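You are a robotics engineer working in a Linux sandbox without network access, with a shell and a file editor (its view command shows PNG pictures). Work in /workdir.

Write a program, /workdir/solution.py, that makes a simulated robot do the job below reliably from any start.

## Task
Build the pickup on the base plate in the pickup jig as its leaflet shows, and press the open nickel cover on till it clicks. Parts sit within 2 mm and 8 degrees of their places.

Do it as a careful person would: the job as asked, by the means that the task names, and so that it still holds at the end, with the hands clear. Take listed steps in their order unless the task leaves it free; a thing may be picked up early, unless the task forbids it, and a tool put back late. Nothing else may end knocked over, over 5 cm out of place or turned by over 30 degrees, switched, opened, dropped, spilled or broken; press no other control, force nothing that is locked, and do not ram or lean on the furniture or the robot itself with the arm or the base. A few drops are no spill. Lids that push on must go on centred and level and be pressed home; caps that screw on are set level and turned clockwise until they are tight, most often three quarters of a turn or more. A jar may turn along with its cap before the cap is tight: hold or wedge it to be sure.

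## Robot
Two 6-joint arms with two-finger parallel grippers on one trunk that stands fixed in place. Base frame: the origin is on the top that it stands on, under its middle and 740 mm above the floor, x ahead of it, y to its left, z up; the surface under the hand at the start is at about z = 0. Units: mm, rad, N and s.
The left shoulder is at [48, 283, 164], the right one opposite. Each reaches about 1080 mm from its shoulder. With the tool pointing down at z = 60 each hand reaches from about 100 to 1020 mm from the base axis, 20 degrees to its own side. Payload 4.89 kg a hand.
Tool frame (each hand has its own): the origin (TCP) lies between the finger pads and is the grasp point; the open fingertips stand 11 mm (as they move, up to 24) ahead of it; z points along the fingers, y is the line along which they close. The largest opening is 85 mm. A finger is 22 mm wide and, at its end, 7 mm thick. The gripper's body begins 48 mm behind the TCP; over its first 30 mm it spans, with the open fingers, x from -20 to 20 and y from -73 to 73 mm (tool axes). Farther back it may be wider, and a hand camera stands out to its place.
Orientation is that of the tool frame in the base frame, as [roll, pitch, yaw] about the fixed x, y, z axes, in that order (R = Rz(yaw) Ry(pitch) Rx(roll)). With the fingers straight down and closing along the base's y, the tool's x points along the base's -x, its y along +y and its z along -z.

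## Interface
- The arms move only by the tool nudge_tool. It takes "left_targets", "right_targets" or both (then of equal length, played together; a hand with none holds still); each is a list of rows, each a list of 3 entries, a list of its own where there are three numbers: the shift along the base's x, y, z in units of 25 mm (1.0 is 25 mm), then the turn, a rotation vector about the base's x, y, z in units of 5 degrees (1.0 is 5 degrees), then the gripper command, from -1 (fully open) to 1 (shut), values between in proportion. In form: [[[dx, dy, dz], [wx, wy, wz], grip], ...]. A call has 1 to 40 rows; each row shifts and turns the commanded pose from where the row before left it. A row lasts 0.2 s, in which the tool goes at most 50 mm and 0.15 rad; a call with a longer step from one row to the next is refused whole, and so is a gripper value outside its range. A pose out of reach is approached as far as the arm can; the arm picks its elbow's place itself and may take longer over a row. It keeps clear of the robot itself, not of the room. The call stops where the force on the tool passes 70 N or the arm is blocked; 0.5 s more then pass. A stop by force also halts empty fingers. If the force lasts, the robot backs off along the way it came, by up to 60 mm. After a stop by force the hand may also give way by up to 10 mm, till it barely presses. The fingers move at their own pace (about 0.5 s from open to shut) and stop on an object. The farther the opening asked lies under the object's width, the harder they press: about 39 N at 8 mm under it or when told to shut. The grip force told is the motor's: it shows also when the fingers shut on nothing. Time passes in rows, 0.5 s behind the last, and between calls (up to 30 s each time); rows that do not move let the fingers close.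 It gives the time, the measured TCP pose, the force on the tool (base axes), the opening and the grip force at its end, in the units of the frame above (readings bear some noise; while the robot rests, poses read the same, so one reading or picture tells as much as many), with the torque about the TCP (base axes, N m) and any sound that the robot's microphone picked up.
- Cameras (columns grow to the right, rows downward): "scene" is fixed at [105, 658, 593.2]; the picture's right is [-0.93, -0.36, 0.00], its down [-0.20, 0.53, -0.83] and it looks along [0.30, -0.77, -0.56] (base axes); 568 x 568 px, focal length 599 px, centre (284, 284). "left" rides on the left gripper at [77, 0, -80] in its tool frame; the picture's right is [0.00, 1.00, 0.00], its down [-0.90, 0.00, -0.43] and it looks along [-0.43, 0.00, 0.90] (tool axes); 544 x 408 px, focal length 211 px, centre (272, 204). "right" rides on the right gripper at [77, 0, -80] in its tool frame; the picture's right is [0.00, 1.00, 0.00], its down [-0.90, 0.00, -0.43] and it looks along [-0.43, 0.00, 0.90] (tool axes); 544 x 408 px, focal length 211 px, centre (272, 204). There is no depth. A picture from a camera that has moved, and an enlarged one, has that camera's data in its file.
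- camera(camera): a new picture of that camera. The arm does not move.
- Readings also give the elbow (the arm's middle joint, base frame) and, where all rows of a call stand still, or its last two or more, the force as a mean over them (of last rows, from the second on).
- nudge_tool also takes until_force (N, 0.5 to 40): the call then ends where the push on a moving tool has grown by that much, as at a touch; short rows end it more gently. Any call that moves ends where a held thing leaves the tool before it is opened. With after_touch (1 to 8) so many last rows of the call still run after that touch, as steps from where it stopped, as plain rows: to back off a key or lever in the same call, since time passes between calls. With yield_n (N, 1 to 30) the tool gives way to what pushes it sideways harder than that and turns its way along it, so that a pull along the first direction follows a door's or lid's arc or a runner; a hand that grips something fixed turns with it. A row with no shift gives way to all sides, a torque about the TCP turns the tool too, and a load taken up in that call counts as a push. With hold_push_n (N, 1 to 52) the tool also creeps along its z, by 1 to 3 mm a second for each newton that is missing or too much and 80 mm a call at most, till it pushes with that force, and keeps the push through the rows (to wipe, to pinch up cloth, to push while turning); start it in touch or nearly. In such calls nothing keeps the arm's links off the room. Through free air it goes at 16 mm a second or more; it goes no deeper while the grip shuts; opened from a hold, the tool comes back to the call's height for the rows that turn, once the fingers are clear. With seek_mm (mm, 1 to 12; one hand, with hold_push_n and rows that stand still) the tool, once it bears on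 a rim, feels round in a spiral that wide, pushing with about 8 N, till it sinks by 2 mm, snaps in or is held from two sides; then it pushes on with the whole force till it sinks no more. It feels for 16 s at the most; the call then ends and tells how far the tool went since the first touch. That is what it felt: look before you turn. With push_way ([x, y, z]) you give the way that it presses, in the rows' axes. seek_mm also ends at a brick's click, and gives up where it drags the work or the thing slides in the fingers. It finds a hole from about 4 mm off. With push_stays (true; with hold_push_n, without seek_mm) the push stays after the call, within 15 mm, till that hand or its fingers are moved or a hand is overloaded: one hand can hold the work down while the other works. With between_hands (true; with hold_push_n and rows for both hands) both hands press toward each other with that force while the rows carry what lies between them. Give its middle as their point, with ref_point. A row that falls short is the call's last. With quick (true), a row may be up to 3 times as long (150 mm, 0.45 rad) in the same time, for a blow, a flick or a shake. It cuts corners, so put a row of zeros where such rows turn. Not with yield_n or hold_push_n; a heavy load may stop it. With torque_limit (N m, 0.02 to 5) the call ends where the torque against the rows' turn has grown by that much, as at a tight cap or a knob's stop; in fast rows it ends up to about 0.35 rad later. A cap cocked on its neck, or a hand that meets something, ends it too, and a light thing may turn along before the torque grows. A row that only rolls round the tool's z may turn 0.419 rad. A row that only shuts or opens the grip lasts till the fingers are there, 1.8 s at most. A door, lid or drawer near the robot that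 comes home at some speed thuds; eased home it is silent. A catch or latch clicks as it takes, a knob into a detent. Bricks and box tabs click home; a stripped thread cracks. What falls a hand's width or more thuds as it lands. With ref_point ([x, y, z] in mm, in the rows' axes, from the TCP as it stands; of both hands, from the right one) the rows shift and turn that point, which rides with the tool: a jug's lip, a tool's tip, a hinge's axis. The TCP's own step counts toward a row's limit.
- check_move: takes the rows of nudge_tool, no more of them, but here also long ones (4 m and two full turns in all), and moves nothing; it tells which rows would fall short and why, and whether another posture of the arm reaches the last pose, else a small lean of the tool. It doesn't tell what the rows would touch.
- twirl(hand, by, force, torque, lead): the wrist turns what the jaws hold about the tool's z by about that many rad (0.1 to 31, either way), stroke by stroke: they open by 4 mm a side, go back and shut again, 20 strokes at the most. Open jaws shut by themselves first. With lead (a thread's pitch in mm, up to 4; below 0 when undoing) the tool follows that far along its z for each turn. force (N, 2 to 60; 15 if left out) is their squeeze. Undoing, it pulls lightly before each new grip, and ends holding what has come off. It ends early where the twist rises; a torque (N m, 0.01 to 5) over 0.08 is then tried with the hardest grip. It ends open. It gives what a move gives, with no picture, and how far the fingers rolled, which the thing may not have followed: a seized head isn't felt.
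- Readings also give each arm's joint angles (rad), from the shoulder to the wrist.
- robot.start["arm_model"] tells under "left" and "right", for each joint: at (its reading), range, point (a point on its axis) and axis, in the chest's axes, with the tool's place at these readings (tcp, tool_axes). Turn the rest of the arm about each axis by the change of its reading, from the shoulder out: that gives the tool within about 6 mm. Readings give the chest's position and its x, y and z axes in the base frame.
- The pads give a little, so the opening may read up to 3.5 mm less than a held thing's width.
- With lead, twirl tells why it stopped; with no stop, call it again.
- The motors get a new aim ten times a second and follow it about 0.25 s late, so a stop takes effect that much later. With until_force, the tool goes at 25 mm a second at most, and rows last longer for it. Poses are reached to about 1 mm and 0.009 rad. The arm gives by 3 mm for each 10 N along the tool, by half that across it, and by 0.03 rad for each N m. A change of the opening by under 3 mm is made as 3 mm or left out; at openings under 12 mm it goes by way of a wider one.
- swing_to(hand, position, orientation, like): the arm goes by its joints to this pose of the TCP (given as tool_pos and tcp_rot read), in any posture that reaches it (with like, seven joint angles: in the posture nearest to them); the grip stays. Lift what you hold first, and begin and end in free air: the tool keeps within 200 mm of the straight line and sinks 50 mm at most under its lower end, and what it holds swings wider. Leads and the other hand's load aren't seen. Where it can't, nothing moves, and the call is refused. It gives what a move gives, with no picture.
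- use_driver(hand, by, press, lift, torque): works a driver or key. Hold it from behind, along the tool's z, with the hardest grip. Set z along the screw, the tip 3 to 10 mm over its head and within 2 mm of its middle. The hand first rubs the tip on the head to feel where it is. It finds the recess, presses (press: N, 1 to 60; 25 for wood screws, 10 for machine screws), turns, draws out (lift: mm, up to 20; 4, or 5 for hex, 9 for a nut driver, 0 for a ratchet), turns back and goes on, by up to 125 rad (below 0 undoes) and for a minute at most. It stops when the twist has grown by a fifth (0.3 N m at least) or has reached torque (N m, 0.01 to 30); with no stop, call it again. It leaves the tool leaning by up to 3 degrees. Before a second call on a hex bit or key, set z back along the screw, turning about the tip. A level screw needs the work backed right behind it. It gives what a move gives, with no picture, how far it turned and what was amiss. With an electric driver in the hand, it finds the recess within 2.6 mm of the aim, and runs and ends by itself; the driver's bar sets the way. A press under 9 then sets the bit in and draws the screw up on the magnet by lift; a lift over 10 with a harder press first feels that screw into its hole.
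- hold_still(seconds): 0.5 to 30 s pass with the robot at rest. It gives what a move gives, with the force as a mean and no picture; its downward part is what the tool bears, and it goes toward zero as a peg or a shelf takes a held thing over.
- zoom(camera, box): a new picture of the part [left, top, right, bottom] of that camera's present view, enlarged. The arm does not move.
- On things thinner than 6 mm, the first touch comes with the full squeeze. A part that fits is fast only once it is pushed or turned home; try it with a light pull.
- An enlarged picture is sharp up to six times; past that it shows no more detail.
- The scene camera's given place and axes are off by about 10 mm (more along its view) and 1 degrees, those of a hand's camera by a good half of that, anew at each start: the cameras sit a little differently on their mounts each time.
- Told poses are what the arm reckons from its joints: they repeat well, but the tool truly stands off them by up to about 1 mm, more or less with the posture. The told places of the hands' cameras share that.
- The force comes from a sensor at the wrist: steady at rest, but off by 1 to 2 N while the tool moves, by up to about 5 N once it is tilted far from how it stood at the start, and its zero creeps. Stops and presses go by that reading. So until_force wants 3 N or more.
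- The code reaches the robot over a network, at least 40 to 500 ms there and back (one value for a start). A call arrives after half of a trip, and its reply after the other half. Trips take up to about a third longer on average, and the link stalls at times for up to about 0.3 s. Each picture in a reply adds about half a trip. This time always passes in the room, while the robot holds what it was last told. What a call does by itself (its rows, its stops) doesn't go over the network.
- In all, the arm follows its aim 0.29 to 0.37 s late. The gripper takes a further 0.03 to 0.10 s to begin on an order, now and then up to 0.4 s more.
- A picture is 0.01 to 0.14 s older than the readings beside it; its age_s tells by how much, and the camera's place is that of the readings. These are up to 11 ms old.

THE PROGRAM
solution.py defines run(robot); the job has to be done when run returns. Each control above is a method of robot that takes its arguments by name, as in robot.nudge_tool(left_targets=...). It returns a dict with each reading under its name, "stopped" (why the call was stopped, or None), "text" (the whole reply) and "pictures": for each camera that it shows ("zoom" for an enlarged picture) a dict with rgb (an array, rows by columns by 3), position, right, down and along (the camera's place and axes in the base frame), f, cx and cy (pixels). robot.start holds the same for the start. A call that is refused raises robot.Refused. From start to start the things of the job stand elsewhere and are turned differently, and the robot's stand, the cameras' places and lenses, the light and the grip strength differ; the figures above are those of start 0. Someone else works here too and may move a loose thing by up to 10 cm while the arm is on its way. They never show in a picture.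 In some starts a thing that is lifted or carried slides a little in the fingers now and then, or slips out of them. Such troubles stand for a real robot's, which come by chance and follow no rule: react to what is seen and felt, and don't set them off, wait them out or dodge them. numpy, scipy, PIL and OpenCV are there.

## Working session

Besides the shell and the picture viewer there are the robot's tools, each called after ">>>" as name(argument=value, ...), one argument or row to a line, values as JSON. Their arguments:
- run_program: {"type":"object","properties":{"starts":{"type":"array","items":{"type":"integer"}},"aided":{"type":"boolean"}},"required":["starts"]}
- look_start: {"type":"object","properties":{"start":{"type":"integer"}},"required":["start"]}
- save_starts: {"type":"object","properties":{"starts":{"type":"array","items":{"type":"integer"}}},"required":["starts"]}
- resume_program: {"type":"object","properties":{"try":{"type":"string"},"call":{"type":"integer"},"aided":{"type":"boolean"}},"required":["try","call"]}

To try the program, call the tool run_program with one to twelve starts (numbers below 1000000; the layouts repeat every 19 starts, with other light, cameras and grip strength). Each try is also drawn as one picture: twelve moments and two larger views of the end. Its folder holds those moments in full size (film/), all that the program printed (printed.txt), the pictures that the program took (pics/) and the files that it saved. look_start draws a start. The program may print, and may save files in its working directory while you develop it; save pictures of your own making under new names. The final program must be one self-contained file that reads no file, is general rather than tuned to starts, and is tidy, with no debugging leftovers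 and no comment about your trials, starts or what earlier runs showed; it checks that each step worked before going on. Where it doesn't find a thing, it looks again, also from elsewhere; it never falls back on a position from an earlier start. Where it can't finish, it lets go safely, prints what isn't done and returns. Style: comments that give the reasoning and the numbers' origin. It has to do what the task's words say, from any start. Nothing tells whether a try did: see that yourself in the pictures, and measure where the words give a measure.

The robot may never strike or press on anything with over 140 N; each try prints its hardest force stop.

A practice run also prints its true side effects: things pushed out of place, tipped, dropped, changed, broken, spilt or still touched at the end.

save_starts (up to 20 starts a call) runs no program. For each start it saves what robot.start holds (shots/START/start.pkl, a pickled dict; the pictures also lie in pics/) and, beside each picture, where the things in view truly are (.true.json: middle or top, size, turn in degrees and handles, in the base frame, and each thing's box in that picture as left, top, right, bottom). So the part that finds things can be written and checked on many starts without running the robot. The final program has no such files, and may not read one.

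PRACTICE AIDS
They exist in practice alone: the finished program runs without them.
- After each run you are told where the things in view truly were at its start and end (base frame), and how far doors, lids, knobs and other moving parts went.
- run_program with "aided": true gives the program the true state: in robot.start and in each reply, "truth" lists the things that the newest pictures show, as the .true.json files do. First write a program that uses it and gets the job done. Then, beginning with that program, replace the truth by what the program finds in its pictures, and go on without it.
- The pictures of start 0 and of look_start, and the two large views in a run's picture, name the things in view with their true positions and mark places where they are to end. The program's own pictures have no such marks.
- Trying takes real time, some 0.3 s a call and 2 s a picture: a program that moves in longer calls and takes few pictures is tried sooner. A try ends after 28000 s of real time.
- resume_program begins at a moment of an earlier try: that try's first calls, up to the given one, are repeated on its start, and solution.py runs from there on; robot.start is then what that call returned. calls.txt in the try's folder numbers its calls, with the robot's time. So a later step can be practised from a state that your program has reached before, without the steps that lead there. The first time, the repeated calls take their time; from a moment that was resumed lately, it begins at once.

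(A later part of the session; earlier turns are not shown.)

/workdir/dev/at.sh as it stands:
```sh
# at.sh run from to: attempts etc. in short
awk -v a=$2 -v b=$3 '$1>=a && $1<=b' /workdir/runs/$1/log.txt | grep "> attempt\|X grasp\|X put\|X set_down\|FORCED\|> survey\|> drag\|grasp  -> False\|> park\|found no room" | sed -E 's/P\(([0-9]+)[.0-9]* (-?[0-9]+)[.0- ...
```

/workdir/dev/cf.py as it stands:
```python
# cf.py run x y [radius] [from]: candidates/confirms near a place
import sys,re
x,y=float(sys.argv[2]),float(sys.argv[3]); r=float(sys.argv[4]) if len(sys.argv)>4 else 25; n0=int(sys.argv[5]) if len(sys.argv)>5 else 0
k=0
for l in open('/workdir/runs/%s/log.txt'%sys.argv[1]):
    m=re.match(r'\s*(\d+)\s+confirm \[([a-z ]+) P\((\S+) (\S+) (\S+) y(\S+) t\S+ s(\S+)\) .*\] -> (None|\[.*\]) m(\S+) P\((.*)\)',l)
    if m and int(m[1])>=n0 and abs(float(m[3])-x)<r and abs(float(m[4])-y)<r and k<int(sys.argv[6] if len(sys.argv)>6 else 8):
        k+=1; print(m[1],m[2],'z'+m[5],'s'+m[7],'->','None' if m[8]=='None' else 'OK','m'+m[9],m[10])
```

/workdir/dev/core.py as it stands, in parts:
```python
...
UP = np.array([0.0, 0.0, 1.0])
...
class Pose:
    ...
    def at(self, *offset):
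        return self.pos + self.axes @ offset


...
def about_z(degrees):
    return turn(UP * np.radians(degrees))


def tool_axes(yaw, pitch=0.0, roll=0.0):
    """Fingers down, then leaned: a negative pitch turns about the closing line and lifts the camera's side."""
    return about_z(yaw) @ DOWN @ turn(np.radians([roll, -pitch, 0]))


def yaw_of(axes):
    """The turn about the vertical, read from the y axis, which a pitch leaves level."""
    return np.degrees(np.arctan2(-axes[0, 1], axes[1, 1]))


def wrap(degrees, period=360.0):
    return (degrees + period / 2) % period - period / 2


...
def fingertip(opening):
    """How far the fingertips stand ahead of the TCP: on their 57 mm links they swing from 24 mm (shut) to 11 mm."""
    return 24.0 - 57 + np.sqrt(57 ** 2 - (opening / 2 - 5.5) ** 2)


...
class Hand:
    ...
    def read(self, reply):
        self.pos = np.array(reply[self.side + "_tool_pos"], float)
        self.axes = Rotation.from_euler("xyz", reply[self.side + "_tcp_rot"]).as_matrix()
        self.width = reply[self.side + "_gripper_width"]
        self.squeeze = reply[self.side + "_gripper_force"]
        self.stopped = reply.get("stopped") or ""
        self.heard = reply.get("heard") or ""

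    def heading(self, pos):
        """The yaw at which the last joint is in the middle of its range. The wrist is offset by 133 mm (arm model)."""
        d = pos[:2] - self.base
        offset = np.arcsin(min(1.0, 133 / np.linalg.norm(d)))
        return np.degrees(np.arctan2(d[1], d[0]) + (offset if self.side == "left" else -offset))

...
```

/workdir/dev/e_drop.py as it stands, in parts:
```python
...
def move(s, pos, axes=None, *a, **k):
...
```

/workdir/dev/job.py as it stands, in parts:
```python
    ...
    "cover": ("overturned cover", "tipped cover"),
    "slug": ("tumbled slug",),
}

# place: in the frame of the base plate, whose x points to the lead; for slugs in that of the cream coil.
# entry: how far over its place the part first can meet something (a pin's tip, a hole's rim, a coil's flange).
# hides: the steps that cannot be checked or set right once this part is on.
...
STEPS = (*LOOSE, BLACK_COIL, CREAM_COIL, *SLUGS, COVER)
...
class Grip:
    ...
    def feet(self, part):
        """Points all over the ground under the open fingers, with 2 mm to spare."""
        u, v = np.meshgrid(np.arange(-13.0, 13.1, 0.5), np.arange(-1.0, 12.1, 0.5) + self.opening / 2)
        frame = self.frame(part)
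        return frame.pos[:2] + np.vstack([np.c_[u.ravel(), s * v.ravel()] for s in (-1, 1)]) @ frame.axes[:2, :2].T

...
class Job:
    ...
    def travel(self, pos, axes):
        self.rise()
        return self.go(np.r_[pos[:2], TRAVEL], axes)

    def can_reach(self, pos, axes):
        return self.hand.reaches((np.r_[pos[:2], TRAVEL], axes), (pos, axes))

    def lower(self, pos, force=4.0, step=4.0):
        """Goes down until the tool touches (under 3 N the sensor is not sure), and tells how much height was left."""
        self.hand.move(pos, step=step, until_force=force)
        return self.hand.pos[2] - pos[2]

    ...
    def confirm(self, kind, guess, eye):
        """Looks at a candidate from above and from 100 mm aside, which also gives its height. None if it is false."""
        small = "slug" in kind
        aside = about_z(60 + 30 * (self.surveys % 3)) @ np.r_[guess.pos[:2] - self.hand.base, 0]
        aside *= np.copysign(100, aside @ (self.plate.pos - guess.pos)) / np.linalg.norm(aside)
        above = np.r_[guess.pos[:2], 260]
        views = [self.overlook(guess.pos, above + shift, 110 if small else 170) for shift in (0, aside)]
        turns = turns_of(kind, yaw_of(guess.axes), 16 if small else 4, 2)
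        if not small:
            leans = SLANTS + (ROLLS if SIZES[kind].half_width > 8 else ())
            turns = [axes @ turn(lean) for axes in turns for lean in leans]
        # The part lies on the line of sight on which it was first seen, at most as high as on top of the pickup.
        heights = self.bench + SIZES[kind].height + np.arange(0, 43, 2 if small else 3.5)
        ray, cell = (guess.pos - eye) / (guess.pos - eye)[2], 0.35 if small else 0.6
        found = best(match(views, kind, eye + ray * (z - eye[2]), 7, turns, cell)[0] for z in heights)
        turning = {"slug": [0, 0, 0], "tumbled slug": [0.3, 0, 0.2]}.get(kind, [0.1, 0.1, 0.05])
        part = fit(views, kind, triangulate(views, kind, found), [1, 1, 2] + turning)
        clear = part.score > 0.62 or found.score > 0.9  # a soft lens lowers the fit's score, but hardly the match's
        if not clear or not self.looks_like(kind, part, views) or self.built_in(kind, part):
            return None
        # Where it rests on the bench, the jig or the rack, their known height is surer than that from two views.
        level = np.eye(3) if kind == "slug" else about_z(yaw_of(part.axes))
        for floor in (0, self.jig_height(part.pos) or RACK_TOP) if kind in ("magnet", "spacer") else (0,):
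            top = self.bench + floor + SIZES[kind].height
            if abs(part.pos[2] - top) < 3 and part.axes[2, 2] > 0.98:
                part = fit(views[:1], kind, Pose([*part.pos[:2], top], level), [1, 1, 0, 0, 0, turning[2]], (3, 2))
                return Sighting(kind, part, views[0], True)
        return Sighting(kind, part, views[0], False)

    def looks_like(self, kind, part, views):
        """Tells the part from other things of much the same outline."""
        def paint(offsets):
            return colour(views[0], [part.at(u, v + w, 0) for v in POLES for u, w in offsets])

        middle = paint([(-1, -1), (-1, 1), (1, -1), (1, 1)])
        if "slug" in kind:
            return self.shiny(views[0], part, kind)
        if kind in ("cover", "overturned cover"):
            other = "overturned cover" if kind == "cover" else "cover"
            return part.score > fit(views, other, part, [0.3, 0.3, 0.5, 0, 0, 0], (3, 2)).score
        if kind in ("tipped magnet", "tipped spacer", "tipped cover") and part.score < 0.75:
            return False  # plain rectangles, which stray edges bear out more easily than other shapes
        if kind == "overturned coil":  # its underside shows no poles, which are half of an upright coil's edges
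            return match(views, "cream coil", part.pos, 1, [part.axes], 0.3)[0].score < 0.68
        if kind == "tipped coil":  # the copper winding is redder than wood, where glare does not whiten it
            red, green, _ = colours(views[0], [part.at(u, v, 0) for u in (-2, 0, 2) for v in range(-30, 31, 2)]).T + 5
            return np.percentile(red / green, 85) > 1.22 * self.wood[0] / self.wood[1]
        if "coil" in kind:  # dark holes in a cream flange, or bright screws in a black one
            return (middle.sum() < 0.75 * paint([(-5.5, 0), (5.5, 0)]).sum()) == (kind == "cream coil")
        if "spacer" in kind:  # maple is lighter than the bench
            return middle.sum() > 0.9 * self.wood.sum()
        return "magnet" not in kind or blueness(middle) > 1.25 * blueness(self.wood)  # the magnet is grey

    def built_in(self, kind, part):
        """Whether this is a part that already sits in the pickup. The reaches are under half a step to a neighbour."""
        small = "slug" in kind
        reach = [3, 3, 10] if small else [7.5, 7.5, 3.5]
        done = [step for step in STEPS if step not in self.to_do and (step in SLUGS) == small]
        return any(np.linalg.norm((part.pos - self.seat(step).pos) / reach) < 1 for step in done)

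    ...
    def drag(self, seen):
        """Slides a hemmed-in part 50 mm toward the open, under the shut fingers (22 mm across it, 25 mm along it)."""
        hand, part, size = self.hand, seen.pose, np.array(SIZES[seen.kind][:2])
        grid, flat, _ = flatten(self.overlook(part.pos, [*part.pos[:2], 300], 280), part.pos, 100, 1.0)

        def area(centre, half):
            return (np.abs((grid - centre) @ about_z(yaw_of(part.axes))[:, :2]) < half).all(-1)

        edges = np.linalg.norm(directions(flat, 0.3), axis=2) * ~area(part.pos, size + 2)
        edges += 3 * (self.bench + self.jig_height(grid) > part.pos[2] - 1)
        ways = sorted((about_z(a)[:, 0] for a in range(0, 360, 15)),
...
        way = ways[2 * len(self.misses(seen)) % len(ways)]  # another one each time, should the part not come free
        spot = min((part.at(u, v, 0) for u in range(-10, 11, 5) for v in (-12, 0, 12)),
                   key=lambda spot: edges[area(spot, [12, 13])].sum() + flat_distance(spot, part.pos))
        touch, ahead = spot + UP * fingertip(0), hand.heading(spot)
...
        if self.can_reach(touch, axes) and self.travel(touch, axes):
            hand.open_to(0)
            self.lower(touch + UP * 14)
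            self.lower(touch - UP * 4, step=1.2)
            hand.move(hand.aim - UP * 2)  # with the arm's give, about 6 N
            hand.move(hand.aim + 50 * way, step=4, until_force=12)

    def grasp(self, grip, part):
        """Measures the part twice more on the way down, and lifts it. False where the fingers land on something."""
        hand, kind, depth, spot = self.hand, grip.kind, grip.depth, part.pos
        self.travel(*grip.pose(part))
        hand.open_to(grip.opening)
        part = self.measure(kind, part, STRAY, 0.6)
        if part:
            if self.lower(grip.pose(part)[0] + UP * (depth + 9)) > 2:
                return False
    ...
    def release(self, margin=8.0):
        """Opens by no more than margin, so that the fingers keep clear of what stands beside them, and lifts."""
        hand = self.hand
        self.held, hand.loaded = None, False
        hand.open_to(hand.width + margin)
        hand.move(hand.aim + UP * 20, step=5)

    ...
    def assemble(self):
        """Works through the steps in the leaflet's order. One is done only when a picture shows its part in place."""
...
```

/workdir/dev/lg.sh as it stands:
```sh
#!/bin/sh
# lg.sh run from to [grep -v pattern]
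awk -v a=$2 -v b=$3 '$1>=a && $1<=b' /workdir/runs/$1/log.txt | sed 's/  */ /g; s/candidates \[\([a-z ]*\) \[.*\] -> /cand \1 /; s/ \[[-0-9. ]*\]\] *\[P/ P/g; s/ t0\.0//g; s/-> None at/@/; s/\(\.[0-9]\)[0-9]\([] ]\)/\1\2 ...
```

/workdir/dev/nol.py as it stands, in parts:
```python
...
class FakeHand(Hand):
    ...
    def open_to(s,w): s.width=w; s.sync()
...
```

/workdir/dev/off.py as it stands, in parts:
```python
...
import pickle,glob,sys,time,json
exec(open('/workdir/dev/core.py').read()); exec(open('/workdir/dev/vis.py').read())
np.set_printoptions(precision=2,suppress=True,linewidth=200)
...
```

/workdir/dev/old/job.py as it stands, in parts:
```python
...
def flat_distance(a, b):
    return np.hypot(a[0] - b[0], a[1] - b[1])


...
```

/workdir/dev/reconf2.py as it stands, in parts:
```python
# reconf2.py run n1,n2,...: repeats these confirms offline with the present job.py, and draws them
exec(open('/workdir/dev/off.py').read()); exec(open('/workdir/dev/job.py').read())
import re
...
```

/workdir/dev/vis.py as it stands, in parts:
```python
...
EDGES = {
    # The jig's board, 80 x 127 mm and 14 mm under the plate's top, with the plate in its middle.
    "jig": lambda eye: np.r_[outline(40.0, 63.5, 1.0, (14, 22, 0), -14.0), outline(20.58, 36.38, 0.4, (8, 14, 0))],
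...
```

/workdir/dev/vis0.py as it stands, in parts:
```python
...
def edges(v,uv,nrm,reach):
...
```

View /workdir/pics/a.png

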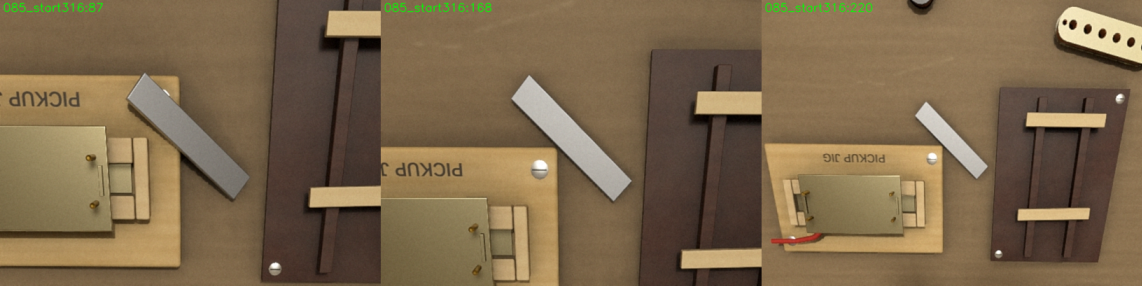

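```bash
cd /workdir; grep -H "confirm \[\(overturned coil\|tipped coil\).*\] -> \[" runs/0[5-8]*/log.txt | sed -E 's/runs\///; s/_start/-/; s/\/log.txt: */:/; s/ +confirm \[([a-z])[a-z]+ coil .*-> \[[a-z]+ [a-z]+ P\(([0-9]+)[.0-9]* (-?[0-9]+)[.0-9]* ([0-9]+)[^V]*V[0-9]+ (T|F)[a-z]+\] (m[.0-9]+) .* (t[0-9]+)[.0-9]* (s[.0-9]+)\)/ \1 \2,\3,\4 \5 \6 \7 \8/' | sort -k2,2 -k7,7 | awk '{printf "%s | ", $0}'; echo; W=900 sh dev/at.sh 085_start317 780 1051; W=1100 sh dev/at.sh 085_start321 700 1051; W=1300 sh dev/at.sh 085_start320 500 1051
```

```text
077-310:449 o 328,-1,38 F m0.61 t20 s0.62 | 077-306:697 o 187,-89,11 T m0.96 t0 s0.64 | 085-313:685 o 277,51,39 F m0.66 t24 s0.65 | 085-313:535 o 277,51,37 F m0.70 t24 s0.66 | 085-320:386 o 336,0,21 F m0.62 t21 s0.66 | 077-310:394 o 328,-2,36 F m0.65 t16 s0.67 | 085-313:740 o 277,50,38 F m0.68 t24 s0.68 | 077-301:364 o 337,0,33 F m0.61 t17 s0.69 | 077-310:492 o 328,-2,38 F m0.63 t20 s0.69 | 085-315:684 o 225,-86,11 T m0.90 t8 s0.70 | 085-315:547 o 337,-1,25 F m0.64 t6 s0.71 | 077-306:650 o 227,2,11 T m0.98 t3 s0.72 | 085-322:360 o 177,-40,10 T m0.92 t5 s0.82 | 077-305:419 o 416,490,11 T m0.84 t7 s0.83 | 085-322:522 o 177,-40,10 T m0.99 t3 s0.83 | 085-315:785 o 157,-122,11 T m0.94 t2 s0.85 | 085-319:318 o 434,-21,17 F m0.91 t13 s0.86 | 085-322:475 o 415,-9,10 T m0.99 t5 s0.86 | 085-322:313 o 397,-97,10 T m0.91 t0 s0.91 | 077-305:466 o 334,218,11 T m0.89 t0 s0.96 | 085-314:461 o 429,-98,11 T m0.92 t0 s0.96 | 085-314:414 o 400,6,11 T m0.93 t1 s0.98 | 085-319:365 o 176,-71,11 T m0.93 t1 s0.99 | 085-319:466 o 175,-241,11 T m0.91 t0 s0.99 | 077-301:725 o 226,-88,11 T m0.95 t1 s1.00 | 077-301:826 o 194,-241,11 T m0.97 t0 s1.00 | 077-302:516 o 226,-53,11 T m0.97 t0 s1.00 | 077-302:587 o 366,-130,11 T m0.97 t0 s1.00 | 085-315:610 t 435,25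,18 T m0.75 t5 s0.63 | 085-323:505 t 224,-100,18 T m0.76 t4 s0.63 | 077-304:977 t 184,100,16 F m0.74 t20 s0.64 | 085-317:526 t 352,-20,24 F m0.70 t14 s0.65 | 077-306:724 t 189,-99,18 T m0.80 t1 s0.66 | 085-317:573 t 177,47,14 F m0.75 t7 s0.66 | 085-323:470 t 222,-100,33 F m0.81 t21 s0.67 | 077-302:614 t 398,-141,18 T m0.81 t7 s0.68 | 085-317:620 t 189,-68,17 T m0.76 t0 s0.72 | 085-322:549 t 179,-49,17 T m0.76 t2 s0.72 | 085-315:812 t 160,-131,18 F m0.79 t26 s0.74 | 085-323:552 t 183,-241,18 T m0.78 t0 s0.76 | 077-305:493 t 342,225,18 T m0.77 t0 s0.77 | 085-315:847 t 163,-128,18 T m0.71 t0 s0.77 | 077-309:341 t 274,-88,17 T m0.77 t0 s0.78 | 077-304:1019 t 186,105,18 T m0.80 t3 s0.79 | 085-315:711 t 224,-90,13 F m0.76 t2 s0.80 | 077-304:782 t 396,5,18 T m0.75 t0 s0.82 | 077-309:379 t 249,-44,17 T m0.72 t0 s0.82 | 085-315:657 t 227,-81,18 T m0.76 t2 s0.82 | 085-319:392 t 175,-80,14 F m0.76 t2 s0.82 | 077-301:698 t 227,-90,18 T m0.77 t2 s0.83 | 077-301:752 t 223,-99,14 F m0.77 t2 s0.83 | 085-319:439 t 175,-240,18 T m0.72 t0 s0.83 | 077-301:651 t 301,-1,28 F m0.78 t0 s0.85 | 085-313:610 t 351,49,17 T m0.84 t0 s0.85 | 085-313:847 t 147,61,17 T m0.76 t0 s0.85 | 085-319:493 t 185,-242,18 T m0.75 t0 s0.86 | 085-322:387 t 180,-49,17 T m0.74 t2 s0.86 | 077-301:853 t 198,-242,18 T m0.77 t0 s0.87 | 085-315:758 t 157,-121,18 T m0.75 t7 s0.87 | 085-323:364 t 405,-17,18 T m0.83 t0 s0.87 | 077-301:799 t 188,-239,18 T m0.78 t0 s0.88 | 077-307:555 t 404,63,17 T m0.82 t0 s0.90 | 085-314:488 t 419,-109,17 T m0.76 t0 s0.90 | 085-323:423 t 161,68,14 F m0.77 t2 s0.90 | 
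 784 A slug 413,-186,14 y-0 t0 True; 814 A cover 437,-265,17 y8 t0 True; 834 DROP [18.35 1.67 52.44]; 835 X put Lost('forced'); 858 A overturned cover 411,-99,17 y-4 t0 True; 858 SURV; 909 A overturned cover 178,40,17 y-83 t0 True; 988 SURV;1046 SURV;

 712 A cream coil 381,24,11 y1 t0 True; 726 DROP [50.54 29.58 68.54]; 727 X put Lost('forced'); 738 A cream coil 338,-22,11 y-2 t0 True; 769 SURV; 791 A slug 148,-189,14 y-0 t0 True; 805 DROP [-62.87 -90.65 68.64]; 806 X put Lost('forced'); 817 A slug 216,-140,14 y-0 t0 True; 850 A slug 220,-13,14 y-0 t0 True; 861 X grasp part slipped out of the fingers'); 873 A slug 220,-14,14 y-0 t0 True; 889 DROP [26.56 -14.80 64.94]; 890 X put Lost('forced'); 933 A slug 409,-57,14 y-0 t0 True; 964 A cover 143,22,17 y-27 t0 True; 978 DROP [-24.19 23.70 68.44]; 979 X put Lost('forced');

 511 > park [0]; 522 A spacer 325,-0,30 y0 t0 True; 550 A spacer 352,0,30 y-1 t0 True; 577 SURV; 603 A black coil 445,-31,11 y-36 t0 True; 638 A cream coil 233,83,11 y0 t0 True; 652 DROP [9.85 8.64 69.19]; 653 X put Lost('forced'); 664 A cream coil 346,6,53 y-0 t1 False; 675 > park [0]; 693 A cream coil 225,-21,11 y37 t0 True; 724 SURV; 746 A slug 423,-124,14 y-0 t0 True; 762 DROP [27.86 -25.02 67.79]; 763 X put Lost('forced'); 806 A slug 487,-131,14 y-0 t0 True; 839 A slug 461,108,14 y-0 t0 True; 858 DROP [25.06 -15.42 63.29]; 859 X put Lost('forced'); 886 A tumbled slug 369,-18,12 y88 t1 False; 886 SURV; 911 blk; 917 X grasp tumbled slug is no longer there'); 944 A tumbled slug 369,-18,13 y-91 t0 False; 944 SURV; 969 blk; 976 blk;1005 A tumbled slug 437,-97,2 y2 t0 True;1032 A slug 438,-108,14 y-0 t0 True;1051 X put RuntimeError('dev cap');
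```

```bash
cd /workdir; python dev/cf.py 085_start317 176 35 30 920 10; grep -H "confirm \[\(tipped cover\|overturned cover\).*\] -> \[" runs/0[3-8]*/log.txt | sed -E 's/runs\///; s/_start/-/; s/\/log.txt: */:/; s/ +confirm \[([a-z])[a-z]+ cover .*-> \[[a-z]+ [a-z]+ P\(([0-9]+)[.0-9]* (-?[0-9]+)[.0-9]* ([0-9]+)[^V]*V[0-9]+ (T|F)[a-z]+\] (m[.0-9]+) .* (t[0-9]+)[.0-9]* (s[.0-9]+)\)/ \1 \2,\3,\4 \5 \6 \7 \8/' | sort -k2,2 -k7,7 | awk '{printf "%s | ", $0}'; echo; W=200 sh dev/lg.sh 085_start317 909 945 "match\|open_to" | head -24
```

```text
936 tipped cover z41.36 s0.86 -> None m0.92 177.74 35.02 41.91 y-84.2 t7.3 s0.74
940 tipped cover z41.36 s0.86 -> None m0.92 175.55 34.59 37.34 y-84.3 t5.5 s0.75
1010 tipped cover z41.36 s0.89 -> None m0.81 177.30 34.84 40.48 y-84.0 t6.7 s0.70
1018 tipped cover z41.36 s0.79 -> None m0.32 191.90 19.54 48.13 y-83.9 t23.1 s0.29
072-202:812 o 174,-27,17 T m0.89 t1 s0.81 | 085-318:832 o 187,100,17 T m0.97 t0 s0.85 | 077-306:1021 o 458,-50,17 T m0.97 t0 s0.88 | 085-314:806 o 439,-3,17 T m0.95 t0 s0.88 | 085-317:858 o 411,-99,17 T m0.95 t0 s0.91 | 072-202:863 o 447,6,17 T m0.97 t0 s0.92 | 085-318:781 o 460,-12,17 T m0.96 t0 s0.92 | 085-319:900 o 175,99,17 T m0.95 t0 s0.92 | 077-305:992 o 445,505,17 T m0.96 t0 s0.93 | 085-314:903 o 189,-87,17 T m0.96 t0 s0.93 | 039-113:687 o 176,-103,17 T m0.97 t0 s0.94 | 085-317:909 o 178,40,17 T m0.95 t0 s0.95 | 085-314:852 o 436,-6,17 T m0.97 t0 s0.96 | 039-113:636 o 487,-52,17 T m0.95 t0 s0.99 | 077-305:1043 o 444,608,17 T m0.96 t0 s0.99 | 085-319:849 o 458,-10,17 T m0.97 t0 s0.99 | 031-51:1137 t 230,-105,41 T m0.59 t4 s0.63 | 031-51:1443 t 229,-106,46 F m0.59 t5 s0.63 | 031-51:562 t 545,21,47 F m0.55 t8 s0.63 | 031-51:1662 t 228,-107,41 T m0.57 t0 s0.65 | 031-51:1813 t 230,-106,41 T m0.59 t1 s0.65 | 031-51:759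 t 228,-107,44 F m0.58 t2 s0.65 | 031-52:945 t 451,-6,41 T m0.58 t0 s0.65 | 031-51:1216 t 228,-107,41 T m0.58 t1 s0.66 | 031-51:2102 t 228,-107,41 T m0.58 t1 s0.67 | 031-51:984 t 228,-107,41 T m0.60 t1 s0.67 | 085-314:930 t 189,-95,41 T m0.94 t5 s0.78 | 039-113:714 t 180,-105,41 T m0.89 t1 s0.79 | 085-319:927 t 176,92,41 T m0.88 t2 s0.81 | 072-202:890 t 446,-5,41 T m0.91 t1 s0.83 | 077-302:1020 t 190,-8,41 T m0.92 t6 s0.90 | 
 909 confirm [overturned cover P(178.0 40.1 31.1 y-84.0 s0.93) [203.7 30.1 346.0]] -> [overturned cover P(178.1 40.6 17.1 y-83.8 s1.00) V907 True] m0.9 P(178.2 40.6 17.5 y-83.9 t0.5 s0.95)
 909 > attempt [cover(0, 0) [overturned cover P(178.1 40.6 17.1 y-83.8 s1.00) V907 True]] t=1421
 909 > turn_over [[overturned cover P(178.1 40.6 17.1 y-83.8 s1.00) V907 True]] t=1421
 909 > grasp [G(0,-65,-14) P(178.1 40.6 17.1 y-83.8 s1.00)] t=1421
 914 lower [[178.0 33.3 42.5]] -> 0.2 at [178.6 32.7 42.8] F [-0.1 0.7 0.2] w 81.6 q 0.0 
 917 lower [[178.1 33.8 15.9]] -> 0.4 at [178.7 33.2 16.4] F [-0.2 0.7 0.5] w 81.6 q 0.1 
 919 > set_down [[176.4 40.1 0.0] R(y-83.4 t21.0)] t=1445
 923 lower [[176.4 40.1 37.9]] -> 0.2 at [175.9 40.2 38.2] F [0.9 -1.2 -0.1] w 72.8 q 34.8 
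 924 lower [[176.4 40.1 15.9] 3.0 0.8] -> 13.8 at [175.7 40.5 29.8] F [0.9 -0.9 0.5] w 72.8 q 35.0 STOP
 930 seated [cover(0, 0) V930] -> False
 932 cand cover []
 932 cand overturned cover []
 932 cand tipped cover [[P(177.8 35.2 41.3 y-84.0 s0.86) [202.4 30.4 345.7]]]
 936 confirm [tipped cover P(177.8 35.2 41.3 y-84.0 s0.86) [202.4 30.4 345.7]] -> None m0.9 P(177.7 35.0 41.9 y-84.2 t7.3 s0.74)
 936 cand cover []
 936 cand overturned cover []
 936 cand tipped cover [[P(177.8 35.2 41.3 y-84.0 s0.86) [202.4 30.4 345.7]]]
 940 confirm [tipped cover P(177.8 35.2 41.3 y-84.0 s0.86) [202.4 30.4 345.7]] -> None m0.9 P(175.5 34.5 37.3 y-84.3 t5.5 s0.75)
 940 cand cover [[P(411.4 -98.8 17.1 y-4.0 s0.91) P(396.4 241.1 31.1 y-0.0 s0.67) P(268.4 -415.8 47.1 y-0.0 s0.63) P(263.4 -430.8 17.1 y4.0 s0.60) [335.3 -243.4 345.3]]]
 944 confirm [cover P(411.4 -98.8 17.1 y-4.0 s0.91) [427.9 -96.3 347.1]] -> None m0.1 P(405.8 -104.2 60.8 y-0.5 t12.3 s0.08)
 944 cand overturned cover [[P(411.4 -98.8 17.1 y-4.0 s0.89) P(255.4 -433.8 17.1 y-0.0 s0.69) P(254.4 -412.8 47.1 y-4.0 s0.62) [243.3 -243.6 344.0]]]
```

```bash
cd /workdir; python - <<'EOF'
s=open('dev/job.py').read()
def rep(a,b):
    global s
    assert s.count(a)==1,a
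    s=s.replace(a,b)
rep('''        if kind in ("tipped magnet", "tipped spacer", "tipped cover") and part.score < 0.75:
            return False  # plain rectangles, which stray edges bear out more easily than other shapes
''','')
rep('''        if not clear or not self.looks_like(kind, part, views) or self.built_in(kind, part):
''','''        if kind in PLAIN and found.score < 0.77:
            return None
        if not clear or not self.looks_like(kind, part, views) or self.built_in(kind, part):
''')
rep('''    "slug": ("tumbled slug",),
}
''','''    "slug": ("tumbled slug",),
}
# Bare outlines, which stray edges bear out more easily than other shapes; more is asked of them.
PLAIN = ("tipped magnet", "tipped spacer", "tipped cover", "overturned coil")
''')
rep('''        level = np.eye(3) if kind == "slug" else about_z(yaw_of(part.axes))
''','''        level = np.eye(3) if kind == "slug" else about_z(yaw_of(part.axes))
        in_yard = self.yard and flat_distance(part.pos, self.yard[0]) < 30  # there it has nothing to lean on
''')
rep('''            if abs(part.pos[2] - top) < 3 and part.axes[2, 2] > 0.98:
''','''            if in_yard or (abs(part.pos[2] - top) < 3 and part.axes[2, 2] > 0.98):
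''')
i=s.index('        spot = min((part.at(u, v, 0) for u in range(-10'); j=s.index('    def grasp(self')
s=s[:i]+'''        spots = [part.at(u, v, 0) for u in range(-10, 11, 5) for v in range(-20, 21, 10)]
        ahead = hand.heading(part.pos)
        axes = tool_axes(ahead + wrap(yaw_of(part.axes) - ahead, 180))
        for _ in range(3):
            spot = min(spots, key=lambda spot: edges[area(spot, [14, 15])].sum() + flat_distance(spot, part.pos))
            edges += 0.3 * area(spot, [14, 15])
            touch = spot + UP * fingertip(0)
            if self.can_reach(touch, axes) and self.travel(touch, axes):
                hand.open_to(0)
                self.lower(touch + UP * 14)
                if self.lower(touch - UP * 4, step=1.2) < 7.5:  # a touch over 3.5 mm too high is on something else
                    hand.move(hand.aim - UP * 2)  # with the arm's give, about 6 N
                    hand.move(hand.aim + 50 * way, step=2, until_force=10)
                    return

'''+s[j:]
rep('''        """Points all over the ground under the open fingers, with 2 mm to spare."""''','''        """Points all over the ground under the open fingers, which are 12 mm thick a little above their tips."""''')
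rep('''        """Slides a hemmed-in part 50 mm toward the open, under the shut fingers (22 mm across it, 25 mm along it)."""''','''        """Slides a hemmed-in part 50 mm toward the open, under the shut fingers (22 x 24 mm, and 3 mm to spare)."""''')
open('dev/job.py','w').write(s)
EOF
awk 'length>120' dev/job.py; grep -n "built_in(kind" -B6 -A12 dev/job.py | sed -n 1,24p
cat > dev/e_r3.py <<'EOF'

_seated=Job.seated
def seated(s,step,*a):
    r=_seated(s,step,*a)
    if r: ST['cap']=ST['n']
    return r
Job.seated=seated
def exp(job):
    ST['cap']=220; job.to_do=list(STEPS); job.held=None; job.hand.loaded=False; job.release(); job.last_seen=np.array([300.,70,95]); job.assemble()
EOF
python dev/res.py 085_start316 158 dev/e_r3.py
```

```text
349-        found = best(match(views, kind, eye + ray * (z - eye[2]), 7, turns, cell)[0] for z in heights)
350-        turning = {"slug": [0, 0, 0], "tumbled slug": [0.3, 0, 0.2]}.get(kind, [0.1, 0.1, 0.05])
351-        part = fit(views, kind, triangulate(views, kind, found), [1, 1, 2] + turning)
352-        clear = part.score > 0.62 or found.score > 0.9  # a soft lens lowers the fit's score, but hardly the match's
353-        if kind in PLAIN and found.score < 0.77:
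354-            return None
355:        if not clear or not self.looks_like(kind, part, views) or self.built_in(kind, part):
356-            return None
357-        # Where it rests on the bench, the jig or the rack, their known height is surer than that from two views.
358-        level = np.eye(3) if kind == "slug" else about_z(yaw_of(part.axes))
359-        in_yard = self.yard and flat_distance(part.pos, self.yard[0]) < 30  # there it has nothing to lean on
360-        for floor in (0, self.jig_height(part.pos) or RACK_TOP) if kind in ("magnet", "spacer") else (0,):
361-            top = self.bench + floor + SIZES[kind].height
362-            if in_yard or (abs(part.pos[2] - top) < 3 and part.axes[2, 2] > 0.98):
363-                part = fit(views[:1], kind, Pose([*part.pos[:2], top], level), [1, 1, 0, 0, 0, turning[2]], (3, 2))
364-                return Sighting(kind, part, views[0], True)
365-        return Sighting(kind, part, views[0], False)
366-
367-    def looks_like(self, kind, part, views):
```

>>> resume_program(
  try="085_start316",
  call=158,
  aided=true,
)

```text
start 316: the program ran to its end; ended at 443 s after 108 calls; force stops 0; side effects: none; picture: runs/086_start316/film.png
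truly, at the start (base frame, mm): bar magnet middle [312.0, 141.0, 16.0], turned -90.0 degrees; maple spacer middle [278.0, 150.0, 16.0], turned -90.0 degrees; maple spacer middle [341.0, 150.0, 16.0], turned -88.0 degrees; cream slug coil middle [230.0, 173.0, 6.0], turned 78.0 degrees; black screw coil middle [184.0, 65.0, 6.0], turned 148.0 degrees; open nickel cover middle [447.0, 182.0, 9.0], turned 115.0 degrees; pickup leaflet middle [629.0, 0.0, 133.0], turned -90.0 degrees; tuner leaflet middle [629.0, 610.0, 133.0], turned -90.0 degrees; white bone nut middle [465.0, 475.0, 5.0], turned -90.0 degrees; pickup base plate middle [341.0, -13.0, 24.0], turned -90.0 degrees; cracked bridge middle [355.0, -350.0, 8.0], turned -90.0 degrees; brass thumb screw middle [320.0, -447.0, 62.0], turned -90.0 degrees
truly, at the end (base frame, mm): bar magnet middle [335.0, -2.0, 28.0], turned 90.0 degrees; open nickel cover middle [447.0, 182.0, 9.0], turned 115.0 degrees; pickup leaflet middle [629.0, 0.0, 133.0], turned -90.0 degrees; pickup base plate middle [341.0, -14.0, 24.0], turned -90.0 degrees; cracked bridge middle [355.0, -350.0, 8.0], turned -90.0 degrees; brass thumb screw middle [320.0, -447.0, 62.0], turned -90.0 degrees
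        ^^^^^^^^^^^^^^^^^^^^^^^^^^^^^
RuntimeError: dev cap
 calls 108 t 443.1 retries 2
```

```bash
cd /workdir; python - <<'EOF'
s=open('dev/job.py').read()
def rep(a,b):
    global s
    assert s.count(a)==1,a
    s=s.replace(a,b)
rep('''        if kind in PLAIN and found.score < 0.77:
            return None
        if not clear or not self.looks_like(kind, part, views) or self.built_in(kind, part):
''','''        clear = clear and (kind not in PLAIN or found.score > 0.77)
        if not clear or not self.looks_like(kind, part, views) or self.built_in(kind, part):
''')
open('dev/job.py','w').write(s)
s=open('dev/vis.py').read()
rep("# The jig's board, 80 x 127 mm and 14 mm under the plate's top, with the plate in its middle.","# The jig's board, 80 x 127 mm and about 15 mm under the plate's top, with the plate in its middle.")
open('dev/vis.py','w').write(s)
EOF
cat dev/core.py dev/vis.py dev/job.py > solution.py; python -c "import solution"; python -m pyflakes solution.py 2>/dev/null; awk 'length>120' solution.py; grep -n -i "start [0-9]\|trial\|earlier run\|debug\|open(" solution.py; cp solution.py dev/final_candidate_4.py; sed -n '/    def grips/,/    def release/p' solution.py
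```

```text
    def grips(self, seen, offset):
        """The grips within the arm's range, each with a cost: the plain one is cheapest, leaning ones reach further."""
        kind, part = seen.kind, seen.pose
        depth = 2 * top_over_frame(kind, part) + 0.5 if kind == "tumbled slug" else SIZES[kind].depth
        doubt = 0.0 if seen.flat else 2.0
        pins, costs = [self.plate.at(*pin) for pin in PINS], {}
        for twist in range(-180, 180, 15 if kind == "slug" else 90):
            # In the pickup the fingers have room beside the magnet, but only at the ends of the other long parts.
            usual = seen.flat and (kind == "slug" or (twist % 180 == 90) == (kind in ("magnet", "tumbled slug")))
            grips = [Grip(kind, twist, 0, offset * usual, depth, doubt, usual)]
            grips += [Grip(kind, twist, pitch, 7 * np.sign(pitch), depth, doubt) for pitch in (-12, -24, -36, 12, 22)]
            if twist % 180 == 0 and kind != "slug":  # with the pads' very edge, for a part that lies against a wall
                edge = 9.7 if kind == "tumbled slug" else 12.5
                grips += [Grip(kind, twist, 0, s * edge, depth, doubt, usual and s * offset > 0) for s in (-1, 1)]
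            elif "slug" not in kind:  # off the middle, for a part that lies partly on or beside something
                grips += [Grip(kind, twist, 0, 0, depth, doubt, along=share * SIZES[kind].half_length)
                          for share in (-0.9, -0.6, -0.3, 0.3, 0.6, 0.9)]
            for grip in grips:
                pos, axes = grip.pose(part)
                wrist = flat_distance(pos - 240 * axes[:, 2], self.hand.base)
                if abs(wrap(yaw_of(axes) - self.hand.heading(pos))) < 155 and 255 < wrist < 930:
                    overhang = max(0, (pos + 100 * axes[:, 0] - self.plate.pos)[0] - 200)  # the camera at the leaflet
                    slant = abs(part.axes[2, 0 if twist % 180 else 1])  # one finger would meet the part too high
                    tried = sum(abs(wrap(yaw - yaw_of(axes))) < 40 for yaw in self.misses(seen))
                    costs[grip] = (0.4 * (not grip.usual) + abs(grip.offset - offset * grip.usual) / 50
                                   + abs(grip.pitch) / 150 + abs(grip.along) / 200 + abs(yaw_of(axes)) / 3000
                                   + overhang / 50 + 2 * slant + tried + 2 * grip.meets(part, pins))
        return costs

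    def take(self, seen, offset):
        """Takes the part with the cheapest grip. Edges and failed grasps where the fingers would go add to its cost."""
        kind, part, costs = seen.kind, seen.pose, self.grips(seen, offset)
        grid, flat, _ = flatten(seen.view, part.pos - UP * 0.3 * SIZES[kind].height, 64, 0.8)
        clutter = np.linalg.norm(directions(flat, 0.3), axis=2)
        tips = max(1, part.pos[2] - self.bench - SIZES[kind].depth + 2)  # they would land on anything higher
        clutter += 3 * (self.jig_height(grid) > tips)  # the jig has few edges, but is sure to be there

        def cells(points):
            return tuple(np.clip(np.round((points - grid[0, 0, :2]) / 0.8), 0, len(grid) - 1).astype(int).T)

        self.trodden = [feet for feet in self.trodden if flat_distance(feet.mean(0), part.pos) < 40]
        for feet in self.trodden:  # one failure may be chance, so it weighs less than the detour of an unusual grip
            clutter[cells(feet)] += 0.35
        # A slug would roll, the cover has no top to press on, and over the plate other parts would be dragged along.
        slides = not ("slug" in kind or "cover" in kind) and self.jig_height(part.pos) < PLATE_TOP
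        while costs and len(self.trodden) < (4 if slides else 12):
            grip = min(costs, key=lambda grip: costs[grip] + clutter[cells(grip.feet(part))].mean())
            del costs[grip]
            if self.can_reach(*grip.pose(part)):
                self.trodden.append(grip.feet(part))
                if self.grasp(grip, part):
                    self.trodden = []
                    return grip
                clutter[cells(grip.feet(part))] += 0.6
        if slides:
            self.drag(seen)
        self.trodden = []
        self.missed.append((kind, part.pos, yaw_of(self.hand.axes)))
        raise Lost("the fingers found no room round the %s" % kind)

    def drag(self, seen):
        """Slides a hemmed-in part 50 mm toward the open, under the shut fingers (22 x 24 mm, and 3 mm to spare)."""
        hand, part, size = self.hand, seen.pose, np.array(SIZES[seen.kind][:2])
        grid, flat, _ = flatten(self.overlook(part.pos, [*part.pos[:2], 300], 280), part.pos, 100, 1.0)

        def area(centre, half):
            return (np.abs((grid - centre) @ about_z(yaw_of(part.axes))[:, :2]) < half).all(-1)

        edges = np.linalg.norm(directions(flat, 0.3), axis=2) * ~area(part.pos, size + 2)
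        edges += 3 * (self.bench + self.jig_height(grid) > part.pos[2] - 1)
        ways = sorted((about_z(a)[:, 0] for a in range(0, 360, 15)),
                      key=lambda way: sum(edges[area(part.pos + s * way, size - 1)].sum() for s in range(5, 76, 5)))
        way = ways[2 * len(self.misses(seen)) % len(ways)]  # another one each time, should the part not come free
        spots = [part.at(u, v, 0) for u in range(-10, 11, 5) for v in range(-20, 21, 10)]
        ahead = hand.heading(part.pos)
        axes = tool_axes(ahead + wrap(yaw_of(part.axes) - ahead, 180))
        for _ in range(3):
            spot = min(spots, key=lambda spot: edges[area(spot, [14, 15])].sum() + flat_distance(spot, part.pos))
            edges += 0.3 * area(spot, [14, 15])
            touch = spot + UP * fingertip(0)
            if self.can_reach(touch, axes) and self.travel(touch, axes):
                hand.open_to(0)
                self.lower(touch + UP * 14)
                if self.lower(touch - UP * 4, step=1.2) < 7.5:  # a touch over 3.5 mm too high is on something else
                    hand.move(hand.aim - UP * 2)  # with the arm's give, about 6 N
                    hand.move(hand.aim + 50 * way, step=2, until_force=10)
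                    return

    def grasp(self, grip, part):
        """Measures the part twice more on the way down, and lifts it. False where the fingers land on something."""
        hand, kind, depth, spot = self.hand, grip.kind, grip.depth, part.pos
        self.travel(*grip.pose(part))
        hand.open_to(grip.opening)
        part = self.measure(kind, part, STRAY, 0.6)
        if part:
            if self.lower(grip.pose(part)[0] + UP * (depth + 9)) > 2:
                return False
            part = self.measure(kind, part, 4.0, 0.5)
        if not part:
            self.missed.append((kind, spot, yaw_of(hand.axes)))
            raise Lost("the %s is no longer there" % kind)
        pos, axes = grip.pose(part)
        hand.move(pos + UP * (depth + 6), axes)
        if self.lower(pos - UP * grip.doubt, step=1.2) > max(1.3, depth - 5) + 2 * grip.doubt:
            self.release(4.0)  # fingers that are wedged over something would lift it along
            return False
        # The squeeze grows by about 4 N for each mm asked under the width. Coils and cover get all of it; bars and
        # slugs about 14 N, since a hard squeeze on their few mm of face would flick them away if they slid.
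        for _ in range(4):
            hand.open_to(grip.width - (4.5 if depth < 6 else 10))
            if hand.squeeze < 5:  # the gripper may be up to 0.5 s late
                hand.play([])
            if hand.width < grip.width + 2.5:
                break
            hand.open_to(grip.opening)  # the fingers have met something wider, on which the part lies
            hand.move(hand.aim + UP * 1.3)
        if hand.squeeze < 5 or abs(hand.width - grip.width) > 2.5:
            raise Lost("the fingers did not close on the %s" % kind)
        # The closing fingers have centred the part between them and turned it square to them.
        axes = hand.axes.T @ about_z(yaw_of(hand.axes) - grip.twist)
        self.held, hand.loaded = Pose((part.pos - hand.pos) @ hand.axes * [1, 0, 1], axes), True
        hand.move(hand.aim + UP * 8, step=3)
        return True

    def release(self, margin=8.0):
```

```bash
cd /workdir; grep -h -B1 "seated \[magnet(0, 0) V[0-9]* 0.5" runs/085_start*/log.txt | grep -v "^--" | paste - - | sed -E 's/ +/ /g' | awk '{print $4,$5,$6,$7,$NF}' | tr '\n' '|'
```

```text
d[0.60 -0.30 0.00] s0.90 True|d[0.30 0.00 0.00] s0.88 True|d[1.20 0.90 0.00] s0.92 False|d[-0.60 -0.60 0.00] s0.85 True|d[0.30 -0.60 0.00] s0.91 True|d[0.60 0.60 0.00] s0.90 True|d[-0.60 0.00 0.00] s0.85 True|d[0.00 0.00 0.00] s0.88 True|d[0.60 0.00 0.00] s0.93 True|d[0.30 0.00 0.00] s0.91 True|d[0.30 0.00 0.00] s0.91 True|d[0.60 -0.60 0.00] s0.88 True|d[-0.90 0.30 0.00] s0.87 True|d[-0.90 0.30 0.00] s0.87 True|d[0.90 0.90 0.00] s0.88 True|d[0.00 -0.60 0.00] s0.86 True|d[0.00 -0.30 0.00] s0.90 True|d[0.00 0.60 0.00] s0.85 True|d[0.00 0.30 0.00] s0.90 True|d[0.00 0.60 0.00] s0.90 True|
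```

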